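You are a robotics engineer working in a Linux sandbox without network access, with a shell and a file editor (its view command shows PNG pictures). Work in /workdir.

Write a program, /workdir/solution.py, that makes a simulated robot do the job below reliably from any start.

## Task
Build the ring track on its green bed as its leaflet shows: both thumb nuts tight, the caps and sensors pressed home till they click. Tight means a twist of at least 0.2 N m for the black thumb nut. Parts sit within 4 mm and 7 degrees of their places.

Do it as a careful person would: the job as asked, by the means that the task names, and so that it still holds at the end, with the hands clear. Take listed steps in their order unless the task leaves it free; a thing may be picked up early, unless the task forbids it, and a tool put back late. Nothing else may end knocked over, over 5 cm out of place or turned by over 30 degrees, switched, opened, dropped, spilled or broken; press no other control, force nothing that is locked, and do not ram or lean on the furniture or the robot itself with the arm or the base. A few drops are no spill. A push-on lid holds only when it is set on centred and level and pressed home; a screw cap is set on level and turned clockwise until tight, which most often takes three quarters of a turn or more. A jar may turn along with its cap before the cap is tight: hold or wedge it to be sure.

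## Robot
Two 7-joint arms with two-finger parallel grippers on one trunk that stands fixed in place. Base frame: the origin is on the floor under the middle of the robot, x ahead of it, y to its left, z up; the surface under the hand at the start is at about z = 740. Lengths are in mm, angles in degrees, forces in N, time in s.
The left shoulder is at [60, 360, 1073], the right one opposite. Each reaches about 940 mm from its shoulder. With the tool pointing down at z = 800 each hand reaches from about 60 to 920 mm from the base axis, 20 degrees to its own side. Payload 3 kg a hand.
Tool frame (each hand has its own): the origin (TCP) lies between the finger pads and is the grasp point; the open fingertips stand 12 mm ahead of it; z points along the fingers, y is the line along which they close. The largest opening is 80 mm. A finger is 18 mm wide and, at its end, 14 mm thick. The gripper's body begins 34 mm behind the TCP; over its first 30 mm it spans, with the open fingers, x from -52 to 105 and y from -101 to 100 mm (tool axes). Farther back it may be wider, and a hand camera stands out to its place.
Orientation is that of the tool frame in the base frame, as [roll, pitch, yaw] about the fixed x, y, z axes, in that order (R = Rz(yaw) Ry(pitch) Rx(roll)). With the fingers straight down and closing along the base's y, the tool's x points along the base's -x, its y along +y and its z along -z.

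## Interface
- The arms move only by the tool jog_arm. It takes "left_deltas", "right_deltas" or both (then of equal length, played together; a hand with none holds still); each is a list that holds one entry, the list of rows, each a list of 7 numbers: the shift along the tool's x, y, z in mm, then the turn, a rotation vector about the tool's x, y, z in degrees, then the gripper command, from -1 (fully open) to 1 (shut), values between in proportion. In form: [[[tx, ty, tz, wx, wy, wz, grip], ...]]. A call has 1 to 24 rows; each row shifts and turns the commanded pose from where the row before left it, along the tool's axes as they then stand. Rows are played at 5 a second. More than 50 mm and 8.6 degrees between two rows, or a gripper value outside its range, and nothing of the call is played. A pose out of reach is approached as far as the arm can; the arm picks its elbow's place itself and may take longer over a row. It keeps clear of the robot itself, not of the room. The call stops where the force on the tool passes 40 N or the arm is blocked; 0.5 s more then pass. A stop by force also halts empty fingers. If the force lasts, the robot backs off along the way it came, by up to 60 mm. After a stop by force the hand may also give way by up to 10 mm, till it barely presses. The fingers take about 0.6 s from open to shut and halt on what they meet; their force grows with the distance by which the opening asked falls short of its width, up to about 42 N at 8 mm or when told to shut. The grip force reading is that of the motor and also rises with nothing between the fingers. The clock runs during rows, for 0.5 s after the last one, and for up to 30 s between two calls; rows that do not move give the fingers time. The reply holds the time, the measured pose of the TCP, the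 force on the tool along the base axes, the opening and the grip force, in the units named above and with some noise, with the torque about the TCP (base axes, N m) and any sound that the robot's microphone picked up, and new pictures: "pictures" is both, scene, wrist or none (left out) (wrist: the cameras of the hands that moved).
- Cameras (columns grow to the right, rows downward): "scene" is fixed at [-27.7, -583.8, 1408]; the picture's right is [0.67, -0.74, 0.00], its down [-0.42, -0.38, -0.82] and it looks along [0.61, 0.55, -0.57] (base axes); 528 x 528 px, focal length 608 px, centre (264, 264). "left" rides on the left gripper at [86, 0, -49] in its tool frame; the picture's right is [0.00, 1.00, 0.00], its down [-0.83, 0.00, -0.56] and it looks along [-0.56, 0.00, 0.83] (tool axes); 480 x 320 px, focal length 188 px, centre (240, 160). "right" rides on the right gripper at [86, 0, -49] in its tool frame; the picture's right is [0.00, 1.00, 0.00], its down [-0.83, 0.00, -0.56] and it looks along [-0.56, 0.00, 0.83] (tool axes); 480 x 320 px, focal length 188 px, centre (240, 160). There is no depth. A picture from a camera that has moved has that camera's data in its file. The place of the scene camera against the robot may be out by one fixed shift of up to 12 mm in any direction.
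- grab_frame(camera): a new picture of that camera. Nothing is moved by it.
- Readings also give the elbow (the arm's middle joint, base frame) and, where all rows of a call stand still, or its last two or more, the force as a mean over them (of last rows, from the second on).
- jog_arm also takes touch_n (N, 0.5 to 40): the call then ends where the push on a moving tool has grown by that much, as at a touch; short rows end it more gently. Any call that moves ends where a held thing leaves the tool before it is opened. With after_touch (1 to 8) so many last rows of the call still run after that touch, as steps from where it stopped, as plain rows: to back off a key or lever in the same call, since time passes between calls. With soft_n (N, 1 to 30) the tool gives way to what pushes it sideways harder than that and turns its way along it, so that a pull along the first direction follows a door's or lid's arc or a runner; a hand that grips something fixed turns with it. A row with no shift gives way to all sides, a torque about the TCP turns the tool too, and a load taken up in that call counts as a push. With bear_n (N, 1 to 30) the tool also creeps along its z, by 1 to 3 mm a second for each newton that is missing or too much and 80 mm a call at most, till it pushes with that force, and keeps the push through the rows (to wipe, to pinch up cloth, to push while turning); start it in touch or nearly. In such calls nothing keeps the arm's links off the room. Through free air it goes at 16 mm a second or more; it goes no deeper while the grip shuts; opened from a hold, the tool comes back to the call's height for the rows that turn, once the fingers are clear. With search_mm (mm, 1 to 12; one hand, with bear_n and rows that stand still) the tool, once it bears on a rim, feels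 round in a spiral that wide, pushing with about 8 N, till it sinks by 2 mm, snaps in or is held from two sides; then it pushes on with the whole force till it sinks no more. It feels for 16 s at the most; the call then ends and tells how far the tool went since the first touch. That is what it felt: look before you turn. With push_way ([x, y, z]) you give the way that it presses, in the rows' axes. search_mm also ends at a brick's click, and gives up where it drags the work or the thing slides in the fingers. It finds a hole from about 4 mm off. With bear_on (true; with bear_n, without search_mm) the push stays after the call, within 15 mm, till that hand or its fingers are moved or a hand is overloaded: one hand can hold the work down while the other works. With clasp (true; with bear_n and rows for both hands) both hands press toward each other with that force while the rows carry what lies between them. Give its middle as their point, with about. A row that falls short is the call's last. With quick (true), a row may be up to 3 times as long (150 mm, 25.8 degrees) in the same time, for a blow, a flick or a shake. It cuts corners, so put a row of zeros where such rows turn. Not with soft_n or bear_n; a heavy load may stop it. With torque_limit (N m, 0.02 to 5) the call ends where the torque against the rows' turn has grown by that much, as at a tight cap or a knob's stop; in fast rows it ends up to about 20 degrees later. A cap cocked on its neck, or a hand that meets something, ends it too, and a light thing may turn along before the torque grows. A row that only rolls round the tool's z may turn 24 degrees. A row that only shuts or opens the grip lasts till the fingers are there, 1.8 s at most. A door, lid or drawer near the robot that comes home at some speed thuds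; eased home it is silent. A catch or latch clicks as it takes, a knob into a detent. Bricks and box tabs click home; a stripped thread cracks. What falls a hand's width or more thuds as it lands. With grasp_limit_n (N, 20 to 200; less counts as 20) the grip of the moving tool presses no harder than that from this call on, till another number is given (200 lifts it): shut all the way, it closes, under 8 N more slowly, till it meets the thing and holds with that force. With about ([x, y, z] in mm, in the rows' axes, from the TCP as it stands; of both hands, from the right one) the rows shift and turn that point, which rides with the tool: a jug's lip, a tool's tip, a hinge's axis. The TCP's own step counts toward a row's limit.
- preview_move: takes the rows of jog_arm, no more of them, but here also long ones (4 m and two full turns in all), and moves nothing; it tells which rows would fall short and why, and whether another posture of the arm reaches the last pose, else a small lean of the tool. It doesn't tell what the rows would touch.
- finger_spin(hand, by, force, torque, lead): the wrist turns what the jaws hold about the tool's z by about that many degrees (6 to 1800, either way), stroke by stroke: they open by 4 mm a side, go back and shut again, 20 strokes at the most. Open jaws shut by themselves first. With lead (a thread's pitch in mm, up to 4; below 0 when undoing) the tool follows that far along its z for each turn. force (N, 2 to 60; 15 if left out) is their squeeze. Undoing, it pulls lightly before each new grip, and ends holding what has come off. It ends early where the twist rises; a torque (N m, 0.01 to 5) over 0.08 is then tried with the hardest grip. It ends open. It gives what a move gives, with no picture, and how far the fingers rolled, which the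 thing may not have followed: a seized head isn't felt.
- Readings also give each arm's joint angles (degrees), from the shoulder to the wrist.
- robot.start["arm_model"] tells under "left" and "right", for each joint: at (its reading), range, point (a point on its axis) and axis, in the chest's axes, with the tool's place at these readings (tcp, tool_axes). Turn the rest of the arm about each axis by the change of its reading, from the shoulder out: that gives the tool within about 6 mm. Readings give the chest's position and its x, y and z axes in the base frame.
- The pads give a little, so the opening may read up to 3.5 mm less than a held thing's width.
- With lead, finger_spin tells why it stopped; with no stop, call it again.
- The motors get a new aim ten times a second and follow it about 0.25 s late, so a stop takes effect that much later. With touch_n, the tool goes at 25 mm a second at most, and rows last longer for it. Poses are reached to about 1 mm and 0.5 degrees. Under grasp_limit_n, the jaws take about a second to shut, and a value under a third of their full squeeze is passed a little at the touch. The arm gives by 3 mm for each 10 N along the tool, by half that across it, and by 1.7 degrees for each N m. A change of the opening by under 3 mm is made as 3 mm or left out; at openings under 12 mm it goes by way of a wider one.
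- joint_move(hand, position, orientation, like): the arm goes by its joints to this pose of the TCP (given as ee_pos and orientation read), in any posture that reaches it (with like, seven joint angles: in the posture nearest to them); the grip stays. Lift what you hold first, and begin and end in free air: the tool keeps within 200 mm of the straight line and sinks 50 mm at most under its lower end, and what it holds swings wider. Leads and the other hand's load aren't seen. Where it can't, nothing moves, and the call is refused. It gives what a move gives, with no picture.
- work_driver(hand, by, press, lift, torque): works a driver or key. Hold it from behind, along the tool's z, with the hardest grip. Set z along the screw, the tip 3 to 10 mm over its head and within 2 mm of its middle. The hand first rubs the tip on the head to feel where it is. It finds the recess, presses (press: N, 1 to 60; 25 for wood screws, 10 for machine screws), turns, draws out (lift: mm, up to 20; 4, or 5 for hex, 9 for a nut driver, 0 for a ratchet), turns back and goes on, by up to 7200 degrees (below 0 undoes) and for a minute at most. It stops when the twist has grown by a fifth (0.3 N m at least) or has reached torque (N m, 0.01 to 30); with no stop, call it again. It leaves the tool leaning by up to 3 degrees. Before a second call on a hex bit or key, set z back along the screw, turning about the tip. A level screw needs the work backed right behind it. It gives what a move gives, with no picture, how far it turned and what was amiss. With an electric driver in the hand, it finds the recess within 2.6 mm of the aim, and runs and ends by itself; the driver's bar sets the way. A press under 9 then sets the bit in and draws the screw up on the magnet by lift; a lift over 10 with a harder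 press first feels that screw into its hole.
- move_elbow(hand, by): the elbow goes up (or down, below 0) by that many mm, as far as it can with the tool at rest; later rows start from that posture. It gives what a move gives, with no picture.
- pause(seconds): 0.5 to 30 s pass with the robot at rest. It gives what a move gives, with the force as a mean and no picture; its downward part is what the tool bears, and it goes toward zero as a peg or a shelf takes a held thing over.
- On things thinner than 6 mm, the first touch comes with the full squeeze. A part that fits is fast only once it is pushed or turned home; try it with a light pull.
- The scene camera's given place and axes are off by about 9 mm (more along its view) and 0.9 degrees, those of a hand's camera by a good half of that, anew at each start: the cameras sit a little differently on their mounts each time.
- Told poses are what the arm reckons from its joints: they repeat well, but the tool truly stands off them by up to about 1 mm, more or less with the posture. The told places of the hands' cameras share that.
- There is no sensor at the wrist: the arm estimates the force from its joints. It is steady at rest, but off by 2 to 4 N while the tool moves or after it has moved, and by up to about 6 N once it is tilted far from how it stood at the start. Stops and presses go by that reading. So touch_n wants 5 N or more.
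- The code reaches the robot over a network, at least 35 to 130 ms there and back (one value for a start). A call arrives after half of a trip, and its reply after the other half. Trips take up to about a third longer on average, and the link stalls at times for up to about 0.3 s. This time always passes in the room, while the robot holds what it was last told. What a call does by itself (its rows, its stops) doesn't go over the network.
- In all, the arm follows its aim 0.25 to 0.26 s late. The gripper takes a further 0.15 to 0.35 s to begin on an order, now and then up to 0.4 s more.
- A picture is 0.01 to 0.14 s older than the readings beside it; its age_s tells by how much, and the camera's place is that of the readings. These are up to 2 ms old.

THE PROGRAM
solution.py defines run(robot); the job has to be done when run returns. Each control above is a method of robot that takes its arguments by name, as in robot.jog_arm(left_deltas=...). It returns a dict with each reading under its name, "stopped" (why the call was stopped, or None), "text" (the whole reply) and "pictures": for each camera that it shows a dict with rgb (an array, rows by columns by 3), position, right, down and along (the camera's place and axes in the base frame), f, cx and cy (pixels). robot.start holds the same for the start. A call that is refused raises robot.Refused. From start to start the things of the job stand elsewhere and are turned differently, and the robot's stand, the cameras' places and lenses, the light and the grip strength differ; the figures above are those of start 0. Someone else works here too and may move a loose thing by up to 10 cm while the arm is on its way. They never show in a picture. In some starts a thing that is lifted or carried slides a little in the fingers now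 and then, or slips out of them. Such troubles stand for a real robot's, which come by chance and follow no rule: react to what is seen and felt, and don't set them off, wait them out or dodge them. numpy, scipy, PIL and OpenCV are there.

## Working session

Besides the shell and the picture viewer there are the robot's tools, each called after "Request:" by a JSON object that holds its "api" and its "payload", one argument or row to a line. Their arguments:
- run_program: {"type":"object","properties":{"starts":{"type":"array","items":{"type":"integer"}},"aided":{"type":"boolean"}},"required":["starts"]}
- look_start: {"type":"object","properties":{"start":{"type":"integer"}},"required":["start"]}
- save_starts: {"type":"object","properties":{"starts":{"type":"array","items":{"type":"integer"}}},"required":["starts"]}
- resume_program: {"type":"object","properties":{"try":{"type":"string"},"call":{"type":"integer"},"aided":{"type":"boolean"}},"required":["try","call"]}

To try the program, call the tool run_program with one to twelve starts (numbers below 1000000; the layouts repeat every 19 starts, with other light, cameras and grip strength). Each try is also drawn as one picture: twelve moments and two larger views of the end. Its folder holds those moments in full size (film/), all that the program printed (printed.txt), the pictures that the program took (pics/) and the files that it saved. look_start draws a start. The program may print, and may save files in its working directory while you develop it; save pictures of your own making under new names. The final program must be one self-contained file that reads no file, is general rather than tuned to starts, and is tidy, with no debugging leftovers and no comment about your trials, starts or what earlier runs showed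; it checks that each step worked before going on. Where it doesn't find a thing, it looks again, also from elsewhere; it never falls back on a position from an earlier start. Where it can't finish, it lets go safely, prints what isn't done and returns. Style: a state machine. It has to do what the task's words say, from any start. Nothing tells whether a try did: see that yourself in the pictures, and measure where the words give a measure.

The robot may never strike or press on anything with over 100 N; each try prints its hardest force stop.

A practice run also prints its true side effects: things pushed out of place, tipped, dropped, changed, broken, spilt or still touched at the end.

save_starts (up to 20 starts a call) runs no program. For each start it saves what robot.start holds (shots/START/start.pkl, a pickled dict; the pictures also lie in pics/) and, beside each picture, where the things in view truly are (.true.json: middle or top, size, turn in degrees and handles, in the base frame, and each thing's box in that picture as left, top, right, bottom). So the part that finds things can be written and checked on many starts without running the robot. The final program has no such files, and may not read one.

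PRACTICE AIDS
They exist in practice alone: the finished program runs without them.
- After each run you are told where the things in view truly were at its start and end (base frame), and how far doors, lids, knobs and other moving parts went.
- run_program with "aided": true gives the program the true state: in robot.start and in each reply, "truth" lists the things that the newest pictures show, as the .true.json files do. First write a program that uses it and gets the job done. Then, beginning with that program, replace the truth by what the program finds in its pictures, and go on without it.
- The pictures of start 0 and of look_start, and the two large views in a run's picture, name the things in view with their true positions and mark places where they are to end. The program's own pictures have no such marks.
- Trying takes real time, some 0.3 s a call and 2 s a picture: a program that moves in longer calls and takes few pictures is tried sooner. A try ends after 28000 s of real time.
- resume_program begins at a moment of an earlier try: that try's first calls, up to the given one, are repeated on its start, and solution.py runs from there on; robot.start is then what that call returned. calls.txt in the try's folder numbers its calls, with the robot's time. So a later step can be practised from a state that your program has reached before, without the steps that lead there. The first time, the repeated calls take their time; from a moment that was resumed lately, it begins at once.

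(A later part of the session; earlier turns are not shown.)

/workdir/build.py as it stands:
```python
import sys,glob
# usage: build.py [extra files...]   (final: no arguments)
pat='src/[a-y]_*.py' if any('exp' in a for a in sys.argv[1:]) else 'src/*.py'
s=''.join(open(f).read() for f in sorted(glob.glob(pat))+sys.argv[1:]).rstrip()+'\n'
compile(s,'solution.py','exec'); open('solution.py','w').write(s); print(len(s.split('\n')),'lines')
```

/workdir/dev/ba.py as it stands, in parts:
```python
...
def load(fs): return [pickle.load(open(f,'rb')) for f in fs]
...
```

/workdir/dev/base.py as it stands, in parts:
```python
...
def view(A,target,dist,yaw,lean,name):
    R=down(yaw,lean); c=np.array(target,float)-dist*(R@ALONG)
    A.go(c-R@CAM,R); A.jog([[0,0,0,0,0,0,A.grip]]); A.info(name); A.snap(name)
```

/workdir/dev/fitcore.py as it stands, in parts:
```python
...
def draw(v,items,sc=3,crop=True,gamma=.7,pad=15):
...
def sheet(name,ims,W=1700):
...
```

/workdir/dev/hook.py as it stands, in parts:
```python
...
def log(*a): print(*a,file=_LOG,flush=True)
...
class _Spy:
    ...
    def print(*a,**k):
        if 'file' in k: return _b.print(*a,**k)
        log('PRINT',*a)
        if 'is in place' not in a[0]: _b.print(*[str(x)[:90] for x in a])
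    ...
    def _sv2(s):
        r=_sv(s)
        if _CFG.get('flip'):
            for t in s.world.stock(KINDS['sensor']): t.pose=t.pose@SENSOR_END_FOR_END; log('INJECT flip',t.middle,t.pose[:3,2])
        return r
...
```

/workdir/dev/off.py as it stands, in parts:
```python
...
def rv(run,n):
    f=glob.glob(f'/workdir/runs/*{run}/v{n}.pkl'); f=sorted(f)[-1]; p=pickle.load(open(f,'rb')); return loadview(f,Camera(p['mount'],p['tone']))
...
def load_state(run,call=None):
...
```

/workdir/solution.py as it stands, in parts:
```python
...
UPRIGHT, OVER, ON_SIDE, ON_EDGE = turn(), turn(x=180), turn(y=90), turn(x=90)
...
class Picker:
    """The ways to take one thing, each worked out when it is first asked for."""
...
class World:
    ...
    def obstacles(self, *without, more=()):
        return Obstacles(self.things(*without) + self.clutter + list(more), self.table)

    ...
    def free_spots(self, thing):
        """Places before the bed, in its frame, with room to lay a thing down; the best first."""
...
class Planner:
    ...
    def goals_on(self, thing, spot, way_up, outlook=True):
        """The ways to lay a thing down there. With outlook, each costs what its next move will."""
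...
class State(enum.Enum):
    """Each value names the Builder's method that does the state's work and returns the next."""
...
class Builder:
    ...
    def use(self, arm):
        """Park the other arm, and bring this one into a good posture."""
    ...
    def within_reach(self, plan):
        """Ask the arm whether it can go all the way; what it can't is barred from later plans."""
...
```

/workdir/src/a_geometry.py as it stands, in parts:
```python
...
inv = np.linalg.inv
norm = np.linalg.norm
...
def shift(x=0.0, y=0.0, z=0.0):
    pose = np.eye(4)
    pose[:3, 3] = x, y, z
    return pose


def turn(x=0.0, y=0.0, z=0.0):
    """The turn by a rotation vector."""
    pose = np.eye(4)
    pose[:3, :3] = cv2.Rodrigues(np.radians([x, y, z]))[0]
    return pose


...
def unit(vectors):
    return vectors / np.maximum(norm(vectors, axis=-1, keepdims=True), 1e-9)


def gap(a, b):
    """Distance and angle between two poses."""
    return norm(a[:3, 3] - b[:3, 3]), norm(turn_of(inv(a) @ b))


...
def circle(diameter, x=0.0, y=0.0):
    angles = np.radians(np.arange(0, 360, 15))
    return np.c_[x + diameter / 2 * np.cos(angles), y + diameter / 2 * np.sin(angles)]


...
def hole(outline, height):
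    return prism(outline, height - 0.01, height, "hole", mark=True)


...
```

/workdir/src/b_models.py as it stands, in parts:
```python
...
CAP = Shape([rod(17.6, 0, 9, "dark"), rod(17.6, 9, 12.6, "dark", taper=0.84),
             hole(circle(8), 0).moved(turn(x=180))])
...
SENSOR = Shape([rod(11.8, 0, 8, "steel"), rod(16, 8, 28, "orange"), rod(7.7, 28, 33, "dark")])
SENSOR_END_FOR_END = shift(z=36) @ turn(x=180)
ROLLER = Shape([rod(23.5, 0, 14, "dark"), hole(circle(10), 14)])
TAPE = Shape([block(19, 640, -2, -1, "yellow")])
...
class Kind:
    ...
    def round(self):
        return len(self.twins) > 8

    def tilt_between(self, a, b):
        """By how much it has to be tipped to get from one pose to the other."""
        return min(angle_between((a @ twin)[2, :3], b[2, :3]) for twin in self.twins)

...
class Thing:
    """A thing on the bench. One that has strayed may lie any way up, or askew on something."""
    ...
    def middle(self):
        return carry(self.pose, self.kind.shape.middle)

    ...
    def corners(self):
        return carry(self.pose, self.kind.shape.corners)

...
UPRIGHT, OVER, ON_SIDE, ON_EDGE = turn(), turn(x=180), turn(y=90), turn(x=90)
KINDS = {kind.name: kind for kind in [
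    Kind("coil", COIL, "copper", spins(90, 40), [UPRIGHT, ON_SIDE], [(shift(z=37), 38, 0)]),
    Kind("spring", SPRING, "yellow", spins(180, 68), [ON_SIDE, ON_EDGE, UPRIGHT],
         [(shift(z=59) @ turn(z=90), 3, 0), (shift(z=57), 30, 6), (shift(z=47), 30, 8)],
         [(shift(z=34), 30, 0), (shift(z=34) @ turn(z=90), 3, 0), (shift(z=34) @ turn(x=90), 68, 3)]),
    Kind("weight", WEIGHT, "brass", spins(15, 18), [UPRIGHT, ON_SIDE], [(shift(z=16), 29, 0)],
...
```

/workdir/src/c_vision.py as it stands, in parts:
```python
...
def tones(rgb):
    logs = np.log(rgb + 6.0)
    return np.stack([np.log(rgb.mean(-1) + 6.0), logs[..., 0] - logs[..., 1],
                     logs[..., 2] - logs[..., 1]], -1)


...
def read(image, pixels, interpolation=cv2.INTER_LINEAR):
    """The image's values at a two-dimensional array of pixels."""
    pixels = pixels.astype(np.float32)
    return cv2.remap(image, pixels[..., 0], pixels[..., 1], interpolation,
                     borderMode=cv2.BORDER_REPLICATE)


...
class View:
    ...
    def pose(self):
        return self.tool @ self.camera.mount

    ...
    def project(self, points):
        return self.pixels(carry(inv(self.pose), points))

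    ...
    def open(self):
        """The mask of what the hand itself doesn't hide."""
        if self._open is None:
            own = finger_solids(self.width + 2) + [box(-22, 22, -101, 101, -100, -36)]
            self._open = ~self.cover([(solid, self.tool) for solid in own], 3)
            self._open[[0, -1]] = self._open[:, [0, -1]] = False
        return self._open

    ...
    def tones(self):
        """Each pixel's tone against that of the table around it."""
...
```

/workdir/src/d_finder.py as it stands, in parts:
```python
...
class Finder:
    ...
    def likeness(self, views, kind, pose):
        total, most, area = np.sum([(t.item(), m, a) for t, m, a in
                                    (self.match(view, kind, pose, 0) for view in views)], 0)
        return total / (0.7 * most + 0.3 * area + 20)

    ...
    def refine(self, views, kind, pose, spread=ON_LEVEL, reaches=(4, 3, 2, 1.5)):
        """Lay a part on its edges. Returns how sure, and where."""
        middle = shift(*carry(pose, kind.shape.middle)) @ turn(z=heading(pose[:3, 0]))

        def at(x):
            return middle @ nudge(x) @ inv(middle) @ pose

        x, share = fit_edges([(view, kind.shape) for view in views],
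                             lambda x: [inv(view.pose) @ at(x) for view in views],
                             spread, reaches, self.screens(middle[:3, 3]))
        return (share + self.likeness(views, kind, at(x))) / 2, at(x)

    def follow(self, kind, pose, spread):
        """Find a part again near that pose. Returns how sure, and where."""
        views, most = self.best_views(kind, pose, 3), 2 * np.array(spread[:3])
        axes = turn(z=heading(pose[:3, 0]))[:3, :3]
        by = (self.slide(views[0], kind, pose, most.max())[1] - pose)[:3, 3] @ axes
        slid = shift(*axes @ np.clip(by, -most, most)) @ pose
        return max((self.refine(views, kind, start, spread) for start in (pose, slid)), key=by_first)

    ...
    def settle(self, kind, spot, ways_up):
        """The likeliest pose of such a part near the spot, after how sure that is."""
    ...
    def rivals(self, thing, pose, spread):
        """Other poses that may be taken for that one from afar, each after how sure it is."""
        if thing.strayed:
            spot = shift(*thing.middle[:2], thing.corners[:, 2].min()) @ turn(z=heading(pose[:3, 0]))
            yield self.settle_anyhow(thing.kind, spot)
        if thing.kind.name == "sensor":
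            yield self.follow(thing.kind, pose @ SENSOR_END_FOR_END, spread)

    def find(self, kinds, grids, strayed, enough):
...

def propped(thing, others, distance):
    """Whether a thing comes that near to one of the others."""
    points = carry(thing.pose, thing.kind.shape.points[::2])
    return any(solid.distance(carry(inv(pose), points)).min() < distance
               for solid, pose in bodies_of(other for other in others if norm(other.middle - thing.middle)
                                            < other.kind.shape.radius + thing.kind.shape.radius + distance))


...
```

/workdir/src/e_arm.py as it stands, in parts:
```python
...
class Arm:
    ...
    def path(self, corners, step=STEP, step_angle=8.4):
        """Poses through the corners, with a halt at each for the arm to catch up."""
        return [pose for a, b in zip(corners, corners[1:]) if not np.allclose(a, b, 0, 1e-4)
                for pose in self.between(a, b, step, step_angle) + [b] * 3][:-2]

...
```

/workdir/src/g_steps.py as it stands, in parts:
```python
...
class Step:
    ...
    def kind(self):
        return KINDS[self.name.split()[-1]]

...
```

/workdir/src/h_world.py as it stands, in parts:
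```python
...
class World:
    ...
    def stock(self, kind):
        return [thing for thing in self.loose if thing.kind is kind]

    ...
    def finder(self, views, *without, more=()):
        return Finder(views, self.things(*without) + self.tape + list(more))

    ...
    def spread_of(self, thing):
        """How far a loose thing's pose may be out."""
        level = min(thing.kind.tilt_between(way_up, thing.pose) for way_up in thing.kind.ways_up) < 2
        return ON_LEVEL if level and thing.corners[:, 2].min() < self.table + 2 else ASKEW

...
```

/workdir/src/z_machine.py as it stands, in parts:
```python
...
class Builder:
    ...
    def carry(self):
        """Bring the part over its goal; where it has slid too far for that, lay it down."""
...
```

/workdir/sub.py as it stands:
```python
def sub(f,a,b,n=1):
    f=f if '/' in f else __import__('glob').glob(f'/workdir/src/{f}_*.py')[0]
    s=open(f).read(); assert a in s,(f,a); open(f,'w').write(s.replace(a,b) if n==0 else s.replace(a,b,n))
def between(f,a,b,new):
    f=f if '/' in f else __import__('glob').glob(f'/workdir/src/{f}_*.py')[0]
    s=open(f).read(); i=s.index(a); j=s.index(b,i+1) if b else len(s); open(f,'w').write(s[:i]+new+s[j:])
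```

View /workdir/v/cap239.png

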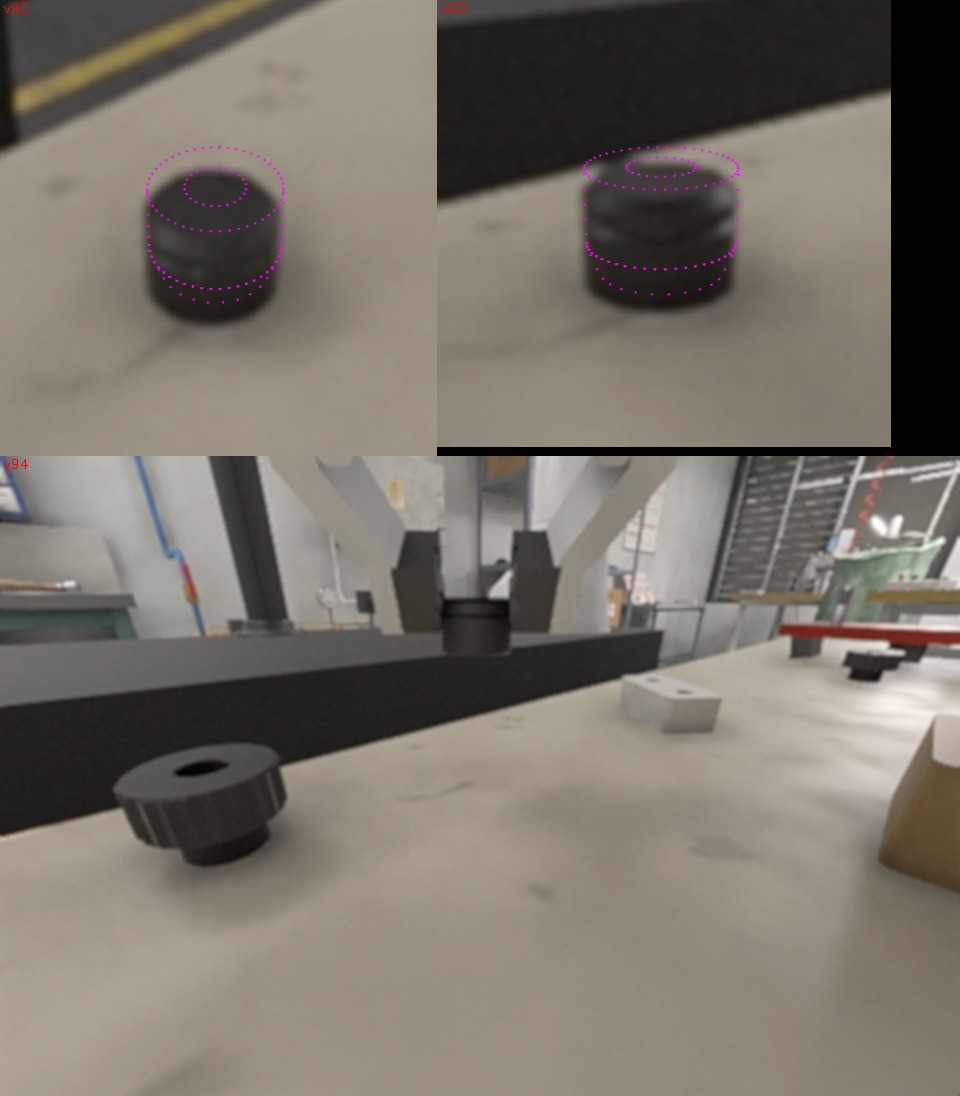

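```bash
cd /workdir && sed -n 140,300p src/c_vision.py; cat > dev/t_cap.py <<'E'
exec(open('/workdir/dev/off.py').read())
def cases(runs,name):
  for run in runs:
    try: rec=pickle.load(open(f'runs/{run}/rec.pkl','rb'))
    except Exception: continue
    R={int(n):T for n,kk,T in rec if kk==name}
    st='';ns=[];call=0
    for l in open(f'runs/{run}/log.txt'):
        if l.startswith('STATE'):
            if st=='approach' and len(ns)==2 and ns[1] in R and os.path.exists(f'runs/{run}/v{ns[1]}.pkl'): yield run,call,ns,R[ns[1]]
            st=l.split()[1]; ns=[]; call=int(l.split()[-1])
        elif l.startswith('   view'): ns.append(int(l.split()[1]))
def finder_for(run,call,ns,k,T):
    w=load_state(run,call)[0]; V=[rv(run,n) for n in ns]
    w.loose=[t for t in w.loose if not(t.kind is k and norm(t.middle-carry(T,k.shape.middle))<25)]
    return w,w.finder(V),V
E
cat > /tmp/c.py <<'E'
exec(open('/workdir/dev/t_cap.py').read())
k=KINDS['cap']; part=int(sys.argv[1])
runs=[r for r in sorted(os.listdir('runs')) if r[:3].isdigit() and 14<=int(r[:3])][part::2]
out=[]
for run,call,ns,T in cases(runs,'cap'):
    try: w,f,V=finder_for(run,call,ns,k,T)
    except Exception as e: continue
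    th=Thing(k,T); spot=shift(*th.middle[:2],th.corners[:,2].min())
    r=[f.settle(k,spot,[u]) for u in k.ways_up]
    tr=min([t for t in V[0].truth or [] if t['name']=='weight cap'],key=lambda t:norm(t['centre']-th.middle),default={})
    out.append((run,call,ns,T,r,tr.get('tilt')))
pickle.dump(out,open(f'/tmp/cap{part}.pkl','wb'))
E
timeout 500 python /tmp/c.py 0 & timeout 500 python /tmp/c.py 1; wait; python - <<'E'
import pickle,numpy as np
o=sum((pickle.load(open(f'/tmp/cap{i}.pkl','rb')) for i in (0,1)),[])
print(len(o))
d=np.array([c[4][0][0]-c[4][2][0] for c in o if c[3][2,2]>.9]); print(len(d),np.percentile(d,[0,1,5,10,25,50,75,95]).round(2))
for c in sorted(o,key=lambda c:c[0]):
    s=[x[0] for x in c[4]]
    if c[3][2,2]<.9 or s[0]<max(s[1:])-.01: print(c[0],c[2][0],f'up {c[3][2,2]:.1f} z {c[3][2,3]:.0f}',np.round(s,2),c[5])
E
```

```text
        """The shape's visible edge points: indices, pixels, normals and weights.

        The pose is in the camera's frame; screens are (solid, pose) pairs that may hide it."""
        shown = shape.seen_from(inv(pose)[:3, 3])
        pixels = self.pixels(carry(pose, shape.points[shown]))
        shown = shown[((pixels > 4) & (pixels < self.size - 5)).all(1)]
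        shown = shown[carry(pose, shape.points[shown])[:, 2] > 15]
        for solid, place in [(s, self.tool) for s in finger_solids(self.width + 2)] + list(screens):
            to_solid = inv(place) @ self.pose
            points = carry(to_solid @ pose, shape.points[shown])
            shown = shown[~solid.hides(to_solid[:3, 3], points, 1.0 if place is self.tool else -0.5)]
        pixels = self.pixels(carry(pose, shape.points[shown]))
        along = self.pixels(carry(pose, shape.points[shown] + shape.steps[shown])) - pixels
        weights = np.minimum(norm(along, axis=1) / 3, 1)
        return shown, pixels, unit(along)[:, ::-1] * [-1, 1], weights

    def find_edges(self, pixels, normals, reach):
        """How far along each normal the likeliest edge lies, and how distinct it is."""
        if not len(pixels):
            return np.zeros(0), np.zeros(0)
        steps = np.arange(-reach - 1, reach + 1.01, 0.5)
        line = pixels[:, None] + steps[:, None] * normals[:, None]
        along = (normals[:, ::-1] * [1.2, -1.2])[:, None]
        profile = sum(read(self.soft, line + k * along, cv2.INTER_CUBIC) for k in (-1, 0, 1)) / 3
        slope = norm(profile[:, 2:] - profile[:, :-2], axis=2)
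        steps, before, here, after = steps[2:-2], slope[:, :-2], slope[:, 1:-1], slope[:, 2:]
        score = np.minimum(here, 25) * np.exp(-(steps / reach) ** 2)
        score *= (here >= before) & (here > after)
        best = np.arange(len(pixels)), score.argmax(1)
        before, here, after = before[best], here[best], after[best]
        strength = np.clip((here - 2.5) / 8, 0, 1) * (score[best] > 0)
        peak = 0.25 * (before - after) / np.minimum(before - 2 * here + after, -1e-6)
        return np.where(strength > 0, steps[best[1]] + peak, 0), strength


def fit_edges(shots, place, spread, reaches=(4, 3, 2, 2, 1.5), screens=(), start=None):
    """Lay shapes on the edges in pictures.

    shots are (view, shape) pairs; place(x) gives each shape's pose in its camera's frame; spread
    tells how far from zero each x may be expected. Returns x and the share of edges found."""
    spread = np.array(spread, float)
    x = np.zeros(len(spread)) if start is None else start
    for reach in reaches:
        matches, weights, total = [], [], 1e-6
        for (view, shape), pose in zip(shots, place(x)):
            shown, pixels, normals, weight = view.edge_points(shape, pose, screens)
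            offsets, strength = view.find_edges(pixels, normals, reach)
            matches.append((view, shape.points[shown], pixels + offsets[:, None] * normals, normals))
            weights.append(weight * strength)
            total += weight.sum()
        weights = np.concatenate(weights)

        def misses(values):
            return np.concatenate([((view.pixels(carry(pose, points)) - found) * normals).sum(1)
                                   for (view, points, found, normals), pose
                                   in zip(matches, place(values))])

        miss = misses(x)
        slopes = np.array([(misses(x + d) - miss) / 1e-3 for d in np.eye(len(x)) * 1e-3]).T
        step = np.zeros(len(x))
        for scale in (reach / 2, reach / 3, reach / 4, reach / 4):
            weight = weights / (1 + ((miss + slopes @ step) / scale) ** 2) ** 2
            step = -np.linalg.solve(slopes.T @ (slopes * weight[:, None]) + np.diag(spread ** -2),
                                    slopes.T @ (weight * miss) + x / spread ** 2)
        x = x + step
    return x, (weights * (np.abs(miss + slopes @ step) < 0.8)).sum() / total


class Grid:
    """A level map of the table, on which what several pictures show is laid together."""

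    def __init__(self, frame, low, high, cell):
        self.frame, self.low, self.cell = frame, np.array(low, float), cell
        self.x, self.y = np.meshgrid(*(np.arange(a, b, cell) for a, b in zip(low, high)))

    def points(self, height):
        return carry(self.frame, np.stack([self.x, self.y, np.full(self.x.shape, height)], -1))

    def place(self, column, row, yaw=0.0):
        return self.frame @ shift(*(self.low + self.cell * np.array([column, row]))) @ turn(z=yaw)

    def gather(self, views, images, height, masks=None):
        """The images' mean on the level at that height, near and steep views counting most."""
        points = self.points(height)
        total, weights = np.zeros(self.x.shape), np.zeros(self.x.shape)
        for view, image, mask in zip(views, images, masks or [view.open for view in views]):
            pixels = view.project(points)
            sight = view.pose[:3, 3] - points
            weight = read(mask.astype(np.float32), pixels)
            weight = weight * (200 * sight[..., 2] / (sight ** 2).sum(-1)) ** 2
            total += weight * read(image, pixels)
            weights += weight
        return (total / (weights + 0.01)).astype(np.float32)

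    def shows(self, views, paint):
        """The mask of where any of the pictures shows that paint."""
        points = self.points(0)
        return np.max([read(view.paint(paint) * view.open, view.project(points)) for view in views], 0) > 0.6

    def best_rectangle(self, shares, length, width, yaws):
        """The pose of the rectangle that stands out most on a map, and by how much."""
        half = math.ceil((math.hypot(length, width) / 2 + 12) / self.cell)
        cells = np.stack(np.meshgrid(*[np.arange(-half, half + 1) * self.cell] * 2), -1)
        best = (-1.0, None)
        for yaw in yaws:
            beyond = (np.abs(cells @ turn(z=yaw)[:2, :2]) - [length / 2, width / 2]).max(-1)
            inside, rim = beyond < 0, (beyond > 2) & (beyond < 12)
            kernel = (inside / inside.sum() - rim / rim.sum()).astype(np.float32)
            scores = cv2.filter2D(shares, -1, kernel, borderType=cv2.BORDER_CONSTANT)
            _, score, _, (column, row) = cv2.minMaxLoc(scores)
            best = max(best, (score, self.place(column, row, yaw)), key=by_first)
        return best


def learn_table_tone(views, frame, low, high):
    """Take the table's tone in a camera from what its pictures show of that patch."""
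    points = Grid(frame, low, high, 6).points(0)
    seen = []
    for view in views:
        pixels = view.project(points)
        seen.append(read(tones(view.soft), pixels)[read(view.open.astype(np.float32), pixels) > 0.9])
    views[0].camera.table_tone = np.median(np.vstack(seen), 0)


def find_bed(views):
    """The bed's rough pose, or None."""
    grid = Grid(shift(z=TABLE_Z), (250, -500), (1050, 500), 4)
    green = grid.gather(views, [view.paint("green") for view in views], 15)
    score, pose = grid.best_rectangle(green, 226, 68, range(-130, -49, 4))
    return pose if score > 0.3 else None


def calibrate(views, bed):
    """Find how the camera sits on the tool from its pictures of the bare bed.

    Returns the camera's mount, the bed's pose and the share of edges found."""
    mount = views[0].camera.mount
    spread = np.array([5, 5, 5, 0.5, 0.5, 0.5, 15, 15, 1, 4.0])

    def bed_at(x):
        return bed @ shift(*x[6:9]) @ turn(z=x[9])

    def place(x):
        return [inv(view.tool @ mount @ nudge(x[:6])) @ bed_at(x) for view in views]

    outlines = []
    for view in views:
        outline = copy.copy(view)
        outline.soft = np.dstack([blur(view.paint("green") * 120, 1.5)] * 3)
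        outlines.append((outline, BED_OUTLINE))
    x, _ = fit_edges(outlines, place, spread, (24, 20, 16, 12, 9, 6))
    x, share = fit_edges([(view, BED) for view in views], place, spread,
                         (5, 4, 3, 3, 2, 2, 1.5), start=x)
    return mount @ nudge(x[:6]), bed_at(x), share


236
228 [-0.06 -0.04 -0.02 -0.01  0.01  0.02  0.03  0.06]
025_start135 94 up -1.0 z 753 [0.44 0.65 0.4 ] 88
025_start135 96 up 0.0 z 749 [0.57 0.54 0.57] 88
025_start135 103 up 1.0 z 740 [0.65 0.51 0.67] 0
025_start135 105 up -1.0 z 753 [0.69 0.5  0.7 ] 0
025_start135 112 up 0.0 z 749 [0.59 0.54 0.56] 88
026_start143 75 up 1.0 z 741 [0.65 0.52 0.69] 0
026_start144 76 up -0.0 z 750 [0.66 0.73 0.61] 89
026_start144 78 up 0.0 z 750 [0.66 0.72 0.61] 89
026_start144 85 up 0.0 z 749 [0.59 0.52 0.57] 89
029_start136 12 up 1.0 z 781 [0.66 0.58 0.71] 0
033_start147 23 up 1.0 z 741 [0.69 0.54 0.71] 0
035_start161 97 up 1.0 z 741 [0.67 0.53 0.68] 0
035_start166 28 up 1.0 z 741 [0.71 0.52 0.73] 0
038_start172 96 up 1.0 z 740 [0.6  0.49 0.61] 0
042_start173 74 up 1.0 z 741 [0.7  0.57 0.71] 0
042_start174 67 up 1.0 z 740 [0.63 0.53 0.64] 0
042_start175 100 up 1.0 z 740 [0.68 0.53 0.71] 0
042_start176 81 up 1.0 z 741 [0.67 0.54 0.68] 0
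048_start197 84 up 1.0 z 742 [0.66 0.53 0.7 ] 0
056_start204 50 up 1.0 z 741 [0.67 0.56 0.74] 0
057_start204 30 up 1.0 z 741 [0.72 0.53 0.75] 0
062_start204 23 up 1.0 z 740 [0.69 0.56 0.75] 0
062_start212 79 up 1.0 z 742 [0.67 0.57 0.71] 0
065_start239 83 up 1.0 z 741 [0.67 0.53 0.71] 0
065_start239 92 up -1.0 z 754 [0.66 0.44 0.54] 0
```

```bash
cd /workdir && grep -n "def hole" -A8 src/a_geometry.py; grep -n "mark" src/*.py | head -20; cat > /tmp/d.py <<'E'
exec(open('/workdir/dev/t_cap.py').read())
def contrast(view,kind,pose):
    eye=carry(inv(pose),view.pose[:3,3]); out=[]
    for s in kind.shape.solids:
        if s.mark and s.normals[-1]@eye>s.offsets[-1]:
            rings=[view.project(carry(pose,s.middle+size*(s.high-s.high.mean(0))))for size in (0.5,1.45)]
            inner,outer=read(view.tones[...,0].copy(),np.array(rings))
            out.append(np.median(outer)-np.median(inner))
    return out
k=KINDS['cap']
o=sum((pickle.load(open(f'/tmp/cap{i}.pkl','rb')) for i in (0,1)),[])
C=[];ims=[]
for run,call,ns,T,r,tilt in o:
    if r[2][1] is None: continue
    V=[rv(run,n) for n in ns]; c=[contrast(v,k,r[2][1])[0] for v in V]; C.append(c)
    if max(c)>.12 or run=='025_start135' and len(ims)<20:
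        print(run,ns,np.round(c,2),tilt); ims.append(draw(V[1],[],1,crop=False)[:1,:1]); 
        u=V[1].project(carry(T,k.shape.middle)).astype(int); im=V[1].rgb[max(u[1]-28,0):u[1]+28,max(u[0]-28,0):u[0]+28,::-1]
        im=cv2.resize((255*(im/255.)**.55).astype(np.uint8)[::-1,::-1],None,fx=4,fy=4); cv2.putText(im,f'{run[:3]} {run[9:]} {ns[1]}',(3,12),0,.45,(0,0,255),1); ims[-1]=im
print('cap',np.percentile(C,[0,5,50,95,99,100],axis=0).round(2).T)
sheet('caps',ims[:28])
k=KINDS['nut']; C=[]
runs=[r for r in sorted(os.listdir('runs')) if r[:3].isdigit() and 35<=int(r[:3])]
for run,call,ns,T in cases(runs,'nut'):
    if T[2,2]>.95 and T[2,3]<750: C.append([contrast(rv(run,n),k,T)[0] for n in ns])
print('nut',len(C),np.percentile(C,[0,2,5,25,50,95],axis=0).round(2).T)
E
timeout 500 python /tmp/d.py
```

```text
167:def hole(outline, height):
168-    return prism(outline, height - 0.01, height, "hole", mark=True)
169-
170-
171-class Shape:
172-    """Solids that move together, with points strewn along their edges."""
173-
174-    SPACING = 2.0
175-
src/a_geometry.py:85:    """A convex body between two rings of points. A mark is a flat one: a hole in a face."""
src/a_geometry.py:87:    def __init__(self, low, high, paint, mark=False):
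src/a_geometry.py:88:        self.low, self.high, self.paint, self.mark = low, high, paint, mark
src/a_geometry.py:97:        return Solid(carry(pose, self.low), carry(pose, self.high), self.paint, self.mark)
src/a_geometry.py:104:            if self.mark:
src/a_geometry.py:132:def prism(outline, bottom, top, paint, taper=1.0, mark=False):
src/a_geometry.py:137:    return Solid(np.c_[outline, bottom * level], np.c_[upper, top * level], paint, mark)
src/a_geometry.py:168:    return prism(outline, height - 0.01, height, "hole", mark=True)
src/a_geometry.py:178:        self.bodies = [solid for solid in self.solids if not solid.mark]
src/d_finder.py:33:        solids = [s for s in kind.shape.solids if not s.mark or s.normals[-1] @ eye > s.offsets[-1]]
src/d_finder.py:34:        solids.sort(key=lambda s: (s.mark, -abs(round(s.middle[2]) - eye[2]), -norm(s.middle - eye)))
025_start135 [75, 76] [ 0.01 -0.01] 0
025_start135 [81, 82] [0.01 0.01] 0
025_start135 [87, 88] [-0.01  0.01] 0
025_start135 [94, 95] [0.2  0.11] 88
025_start135 [96, 97] [-0.09 -0.06] 88
025_start135 [103, 104] [-0.    0.04] 0
025_start135 [105, 106] [-0.05 -0.02] 0
025_start135 [112, 113] [0.12 0.15] 88
025_start135 [119, 120] [-0.01  0.  ] 0
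025_start135 [130, 131] [ 0.03 -0.02] 0
026_start144 [85, 86] [0.21 0.26] 89
cap [[-0.09 -0.03  0.01  0.04  0.11  0.21]
 [-0.21 -0.03  0.01  0.06  0.1   0.26]]
nut 147 [[-0.02  0.97  1.09  1.3   1.39  1.74]
 [-0.03  0.01  0.86  1.18  1.37  1.9 ]]
```

View /workdir/v/caps.png

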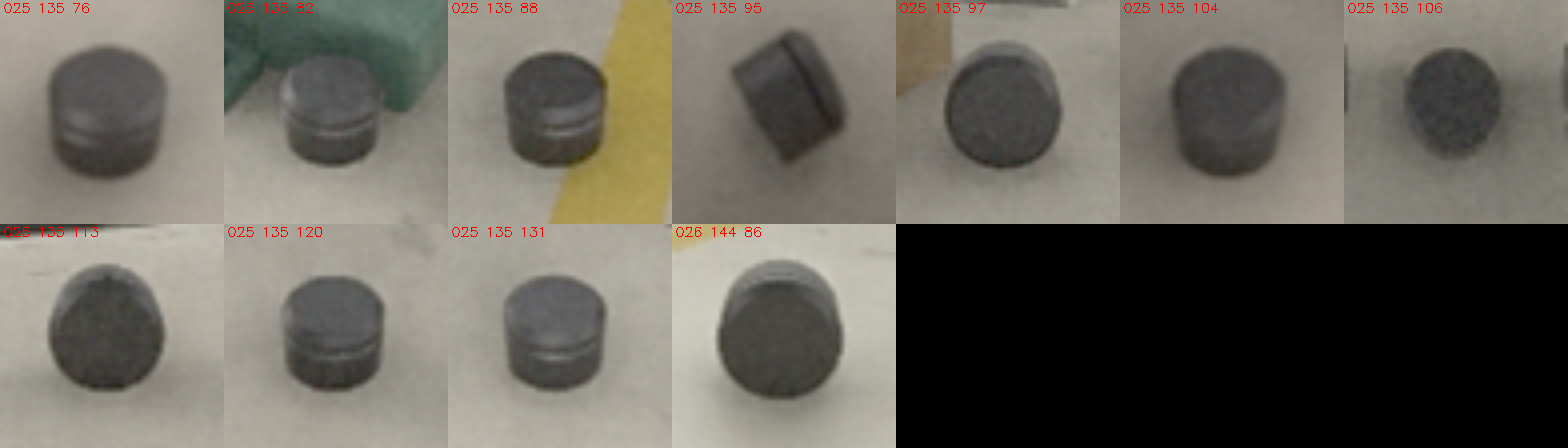

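```bash
cd /workdir && grep -n "def circle" -A5 src/a_geometry.py; grep -n "self.middle" src/a_geometry.py; PYTHONPATH=. python - <<'E'
from sub import *
sub('b','SENSOR_END_FOR_END = shift(z=36) @ turn(x=180)\n','')
sub('d','''        if thing.kind.name == "sensor":
            yield self.follow(thing.kind, pose @ SENSOR_END_FOR_END, spread)
''','''        if thing.kind.name in ("cap", "sensor"):
            middle = shift(*thing.kind.shape.middle)
            yield self.follow(thing.kind, pose @ middle @ OVER @ inv(middle), spread)
''')
sub('d','''        return (share + self.likeness(views, kind, at(x))) / 2, at(x)
''','''        doubt = 0.15 * wrong_end(views, at(x)) if kind.name == "cap" else 0
        return (share + self.likeness(views, kind, at(x))) / 2 - doubt, at(x)
''')
sub('d','''def propped(thing, others, distance):
''','''def wrong_end(views, pose):
    """The share of the views in which a cap's near end looks like its other one.

    Only its foot has a hole, and that is darker than the face round it."""
    votes = []
    for view in views:
        facing = unit(carry(inv(pose), view.pose[:3, 3]) - CAP.middle)[2]
        if abs(facing) > 0.5:
            rings = np.array([hole(circle(width), CAP.middle[2] * (1 + np.sign(facing))).high
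                              for width in (4, 11.6)])
            inner, outer = np.median(read(view.tones, view.project(carry(pose, rings)))[..., 0], 1)
            votes.append((outer - inner > 0.35) == (facing > 0))
    return sum(votes) / max(len(votes), 1)


def propped(thing, others, distance):
''')
sub('/workdir/dev/hook.py','''for t in s.world.stock(KINDS['sensor']): t.pose=t.pose@SENSOR_END_FOR_END;''','''for t in s.world.stock(KINDS['sensor'])+s.world.stock(KINDS['cap']): m=shift(*t.kind.shape.middle); t.pose=t.pose@m@OVER@inv(m);''')
E
python - <<'E'
exec(open('/workdir/dev/off.py').read())
print(CAP.middle,SENSOR.middle)
E
cat > /tmp/e.py <<'E'
exec(open('/workdir/dev/t_cap.py').read())
NM={'weight':'balance weight','nut':'black thumb nut','rail':'cover rail','stop':'end stop','coil':'magnet coil','chute':'ring chute','carrier':'track carrier','cap':'weight cap','spring':'leaf spring','sensor':'ring sensor'}
for name in sys.argv[2:]:
  k=KINDS[name]; n=0; t0=time.time(); low=[]
  runs=[r for r in sorted(os.listdir('runs')) if r[:3].isdigit() and int(sys.argv[1])<=int(r[:3])][::-1]
  for run,call,ns,T in cases(runs,name):
    try: w,f,V=finder_for(run,call,ns,k,T)
    except Exception as e: continue
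    th=Thing(k,T,True); sp=w.spread_of(th)
    if name=='spring' and not th.flat: continue
    s,p=f.follow(k,T,sp); n+=1; low.append(s)
    for i,(s2,p2) in enumerate(f.rivals(th,p,sp)):
        if p2 is None: continue
        tilt=k.tilt_between(p,p2); rot=min(gap(p@tw,p2)[1] for tw in k.twins)
        if s2>s+.01 and rot>20:
            tr=min([t for t in V[0].truth or [] if t['name']==NM[name]],key=lambda t:norm(t['centre']-th.middle),default={})
            print(name,run,ns,f'rival{i} up {T[2,2]:.1f} z {th.corners[:,2].min():.0f} keep {s:.2f} rival {s2:.2f} up {p2[2,2]:.1f} tilt {tilt:.0f} rot {rot:.0f} true tilt',tr.get('tilt'),flush=True)
    if time.time()-t0>(260 if name in('cap','sensor') else 65): break
  print('==',name,n,'cases',np.percentile(low,[0,5,50]).round(2),flush=True)
E
timeout 560 python /tmp/e.py 14 cap nut stop weight coil > /tmp/e1.txt 2>&1 & timeout 560 python /tmp/e.py 35 sensor rail chute carrier spring > /tmp/e2.txt 2>&1; wait; cat /tmp/e1.txt /tmp/e2.txt
```

```text
150:def circle(diameter, x=0.0, y=0.0):
151-    angles = np.radians(np.arange(0, 360, 15))
152-    return np.c_[x + diameter / 2 * np.cos(angles), y + diameter / 2 * np.sin(angles)]
153-
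154-
155-def box(x0, x1, y0, y1, bottom, top, paint=None, radius=0.0):
90:        self.middle = self.corners.mean(0)
180:        self.middle = (self.corners.min(0) + self.corners.max(0)) / 2
181:        self.radius = norm(self.corners - self.middle, axis=1).max()
[0.  0.  6.3] [ 0.   0.  16.5]
cap 065_start239 [92, 93] rival0 up -1.0 z 741 keep 0.40 rival 0.67 up 1.0 tilt 180 rot 180 true tilt 0
cap 065_start239 [92, 93] rival1 up -1.0 z 741 keep 0.40 rival 0.66 up 1.0 tilt 180 rot 180 true tilt 0
cap 026_start144 [76, 77] rival0 up -0.0 z 741 keep 0.54 rival 0.74 up 0.0 tilt 0 rot 179 true tilt 89
cap 026_start144 [76, 77] rival1 up -0.0 z 741 keep 0.54 rival 0.73 up 0.0 tilt 0 rot 180 true tilt 89
cap 025_start135 [94, 95] rival0 up -1.0 z 740 keep 0.24 rival 0.65 up -0.0 tilt 90 rot 90 true tilt 88
cap 025_start135 [94, 95] rival1 up -1.0 z 740 keep 0.24 rival 0.42 up 1.0 tilt 180 rot 180 true tilt 88
cap 025_start135 [105, 106] rival0 up -1.0 z 740 keep 0.56 rival 0.69 up 1.0 tilt 180 rot 180 true tilt 0
cap 025_start135 [105, 106] rival1 up -1.0 z 740 keep 0.56 rival 0.69 up 1.0 tilt 180 rot 180 true tilt 0
== cap 236 cases [-0.04  0.54  0.71]
nut 062_start220 [134, 135] rival0 up 1.0 z 741 keep 0.54 rival 0.58 up 0.5 tilt 57 rot 57 true tilt 59
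nut 062_start220 [136, 137] rival0 up 0.5 z 741 keep 0.58 rival 0.70 up 0.5 tilt 0 rot 59 true tilt 59
nut 048_start194 [144, 145] rival0 up -1.0 z 740 keep 0.61 rival 0.80 up 0.5 tilt 123 rot 123 true tilt 59
nut 042_start173 [138, 139] rival0 up 1.0 z 741 keep 0.54 rival 0.74 up 0.5 tilt 57 rot 57 true tilt 59
== nut 136 cases [-0.05  0.65  0.77]
== stop 120 cases [0.08 0.61 0.86]
== weight 239 cases [-0.03  0.71  0.79]
== coil 128 cases [0.06 0.67 0.79]
sensor 065_start224 [135, 136] rival0 up -0.0 z 740 keep 0.52 rival 0.69 up 0.1 tilt 4 rot 176 true tilt 90
sensor 065_start224 [135, 136] rival1 up -0.0 z 740 keep 0.52 rival 0.67 up 0.0 tilt 0 rot 180 true tilt 90
sensor 065_start224 [146, 147] rival0 up -0.0 z 741 keep 0.32 rival 0.62 up 0.0 tilt 0 rot 179 true tilt 90
sensor 065_start224 [146, 147] rival1 up -0.0 z 741 keep 0.32 rival 0.62 up 0.0 tilt 0 rot 178 true tilt 90
sensor 065_start224 [153, 154] rival0 up -0.0 z 741 keep 0.39 rival 0.65 up 0.0 tilt 0 rot 180 true tilt 90
sensor 065_start224 [153, 154] rival1 up -0.0 z 741 keep 0.39 rival 0.65 up 0.0 tilt 0 rot 180 true tilt 90
sensor 065_start224 [160, 161] rival0 up 0.0 z 741 keep 0.32 rival 0.64 up 0.0 tilt 0 rot 180 true tilt 90
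sensor 065_start224 [160, 161] rival1 up 0.0 z 741 keep 0.32 rival 0.64 up -0.0 tilt 0 rot 180 true tilt 90
== sensor 195 cases [-0.03  0.45  0.64]
== rail 60 cases [0.12 0.86 0.93]
chute 042_start175 [121, 122] rival0 up 1.0 z 833 keep 0.78 rival 0.80 up -1.0 tilt 175 rot 175 true tilt 48
chute 042_start175 [180, 181] rival0 up -1.0 z 745 keep 0.65 rival 0.67 up -1.0 tilt 12 rot 180 true tilt 48
== chute 54 cases [0.65 0.68 0.94]
== carrier 62 cases [0.74 0.8  0.85]
== spring 5 cases [0.75 0.76 0.78]
```

```bash
cd /workdir && cat >> dev/hook.py <<'E'
    _ch3=Builder.choose; _TURN={}
    def _choose3(s):
        st=s.step
        if _CFG.get('flip')==3 and st and st.name in('left cap','left sensor'):
            k=st.kind; n=_TURN.setdefault(k.name,dict(n=0,at=None,done=False)); stock=s.world.stock(k)
            if not n['done'] and len(stock)==2 and n['n']<8:
                t=stock[0] if n['at'] is None else min(stock,key=lambda t:norm(t.middle-n['at'])); up=t.pose[2,2]
                if up<-.8 or n.get('way') is OVER and norm(t.middle-n['at'])<12 and s.world.table+3>t.corners[:,2].min() and abs(up)>.8:
                    n['done']=True; log('INJECT over reached',k.name,up)
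                    if len(stock)==2: s.planner.parts_for=lambda step,f=s.planner.parts_for,t=t:[x for x in f(step) if x.pose[2,2]<-.8] or f(step)
                else:
                    way=ON_SIDE if up>.8 else OVER; pk=Picker(t,s.arms,s.world.obstacles(t)); n['n']+=1
                    plan=next(filter(None,(pk.plan(s.planner.goals_on(t,spot,way,outlook=False)) for spot in s.world.free_spots(t))),None)
                    if plan:
                        s.plan,s.final_move=plan,False; s.use(plan.arm); n['at']=carry(s.world.bed@plan.goal,k.shape.middle); n['way']=way; log('INJECT turn',k.name,up)
                        return State.APPROACH if s.within_reach(plan) else State.CHOOSE
        return _ch3(s)
    Builder.choose=_choose3
E
sed -i "s/        if _CFG.get('flip'):/        if _CFG.get('flip') in (1,2):/" dev/hook.py; python build.py && python dev/lint.py && cp solution.py cand_066.py && ./bd flip=3
```

```text
2351 lines
lines>110: []
2511 lines
```

Request:
{"api": "run_program", "payload": {
  "starts": [239,224],
  "aided": true
}}

```text
start 239: the program ran to its end; ended at 1942 s after 839 calls; force stops 0; side effects: none; picture: runs/066_start239/film.png
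truly, at the start (base frame, mm): leaf spring middle [474.0, -36.0, 780.0], turned -90.0 degrees; leaf spring middle [522.0, -40.0, 780.0], turned -90.0 degrees; magnet coil middle [678.0, -108.0, 760.0], turned 174.0 degrees; balance weight middle [407.0, 95.0, 749.0], turned -143.0 degrees; balance weight middle [658.0, 79.0, 749.0], turned 180.0 degrees; track carrier middle [429.0, 275.0, 768.0], turned 178.0 degrees; ring chute middle [544.0, 383.0, 750.0], turned 0.0 degrees; cover rail middle [569.0, 446.0, 744.0], turned -1.0 degrees; end stop middle [376.0, 7.0, 747.0], turned -126.0 degrees; weight cap middle [611.0, -106.0, 746.0], turned -27.0 degrees; weight cap middle [431.0, -141.0, 746.0], turned -37.0 degrees; black thumb nut middle [494.0, 8.0, 749.0], turned 85.0 degrees; black thumb nut middle [356.0, -154.0, 749.0], turned -80.0 degrees; ring sensor middle [549.0, -239.0, 748.0], turned -127.0 degrees; ring sensor middle [683.0, -13.0, 748.0], turned 102.0 degrees; wire former middle [584.0, -326.0, 751.0], turned -90.0 degrees
truly, at the end (base frame, mm): leaf spring middle [544.0, 87.0, 797.0], turned -90.0 degrees; leaf spring middle [544.0, 193.0, 797.0], turned -90.0 degrees; magnet coil middle [544.0, 140.0, 780.0], turned -90.0 degrees; balance weight middle [544.0, 46.0, 769.0], turned -169.0 degrees; balance weight middle [544.0, 234.0, 769.0], turned -90.0 degrees; track carrier middle [544.0, 132.0, 843.0], turned -90.0 degrees; ring chute middle [544.0, 129.0, 854.0], turned -89.0 degrees; cover rail middle [544.0, 139.0, 858.0], turned -90.0 degrees; end stop middle [545.0, 32.0, 860.0], turned -89.0 degrees; weight cap middle [544.0, 46.0, 786.0], turned -168.0 degrees; weight cap middle [544.0, 234.0, 786.0], turned -95.0 degrees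; black thumb nut middle [554.0, 96.0, 871.0], turned 48.0 degrees; black thumb nut middle [554.0, 168.0, 871.0], turned -39.0 degrees; ring sensor middle [536.0, 60.0, 871.0], turned 78.0 degrees; ring sensor middle [536.0, 217.0, 871.0], turned 133.0 degrees; thrust washer middle [409.0, -414.0, 744.0], turned -90.0 degrees
lift: the left arm was stopped: stopped in row 4 (left hand): the held thing left the tool
carry: the left arm was stopped: stopped in row 6 (left hand): the held thing left the too
The ring track is built.

start 224: the program ran to its end; ended at 1387 s after 585 calls; force stops 0; side effects: none; picture: runs/066_start224/film.png
truly, at the start (base frame, mm): leaf spring middle [574.0, -186.0, 780.0], turned -90.0 degrees; leaf spring middle [622.0, -190.0, 780.0], turned -90.0 degrees; magnet coil middle [562.0, 8.0, 760.0], turned -167.0 degrees; balance weight middle [681.0, -290.0, 749.0], turned 84.0 degrees; balance weight middle [580.0, -257.0, 749.0], turned 117.0 degrees; track carrier middle [667.0, 156.0, 768.0], turned -164.0 degrees; ring chute middle [644.0, 233.0, 750.0], turned 0.0 degrees; cover rail middle [636.0, 300.0, 744.0], turned 4.0 degrees; end stop middle [502.0, -52.0, 747.0], turned 82.0 degrees; weight cap middle [518.0, -200.0, 746.0], turned -165.0 degrees; weight cap middle [534.0, -367.0, 746.0], turned 170.0 degrees; black thumb nut middle [559.0, -71.0, 749.0], turned -114.0 degrees; black thumb nut middle [740.0, -116.0, 749.0], turned 132.0 degrees; ring sensor middle [628.0, -368.0, 748.0], turned 10.0 degrees; ring sensor middle [503.0, -2.0, 748.0], turned 146.0 degrees; roller cap middle [579.0, -417.0, 746.0], turned -90.0 degrees
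truly, at the end (base frame, mm): leaf spring middle [644.0, -63.0, 797.0], turned -90.0 degrees; leaf spring middle [644.0, 43.0, 797.0], turned -90.0 degrees; magnet coil middle [644.0, -10.0, 780.0], turned -90.0 degrees; balance weight middle [644.0, 84.0, 769.0], turned -131.0 degrees; balance weight middle [644.0, -104.0, 769.0], turned -5.0 degrees; track carrier middle [644.0, -18.0, 843.0], turned -90.0 degrees; ring chute middle [644.0, -20.0, 854.0], turned -90.0 degrees; cover rail middle [644.0, -10.0, 858.0], turned -90.0 degrees; end stop middle [644.0, -117.0, 860.0], turned 90.0 degrees; weight cap middle [644.0, 84.0, 786.0], turned -120.0 degrees; weight cap middle [644.0, -104.0, 786.0], turned -29.0 degrees; black thumb nut middle [654.0, 18.0, 871.0], turned -83.0 degrees; black thumb nut middle [654.0, -54.0, 871.0], turned 9.0 degrees; ring sensor middle [635.0, 68.0, 871.0], turned 120.0 degrees; ring sensor middle [636.0, -89.0, 871.0], turned -88.0 degrees; ring track leaflet middle [906.0, -10.0, 873.0], turned -90.0 degrees
The ring track is built.
```

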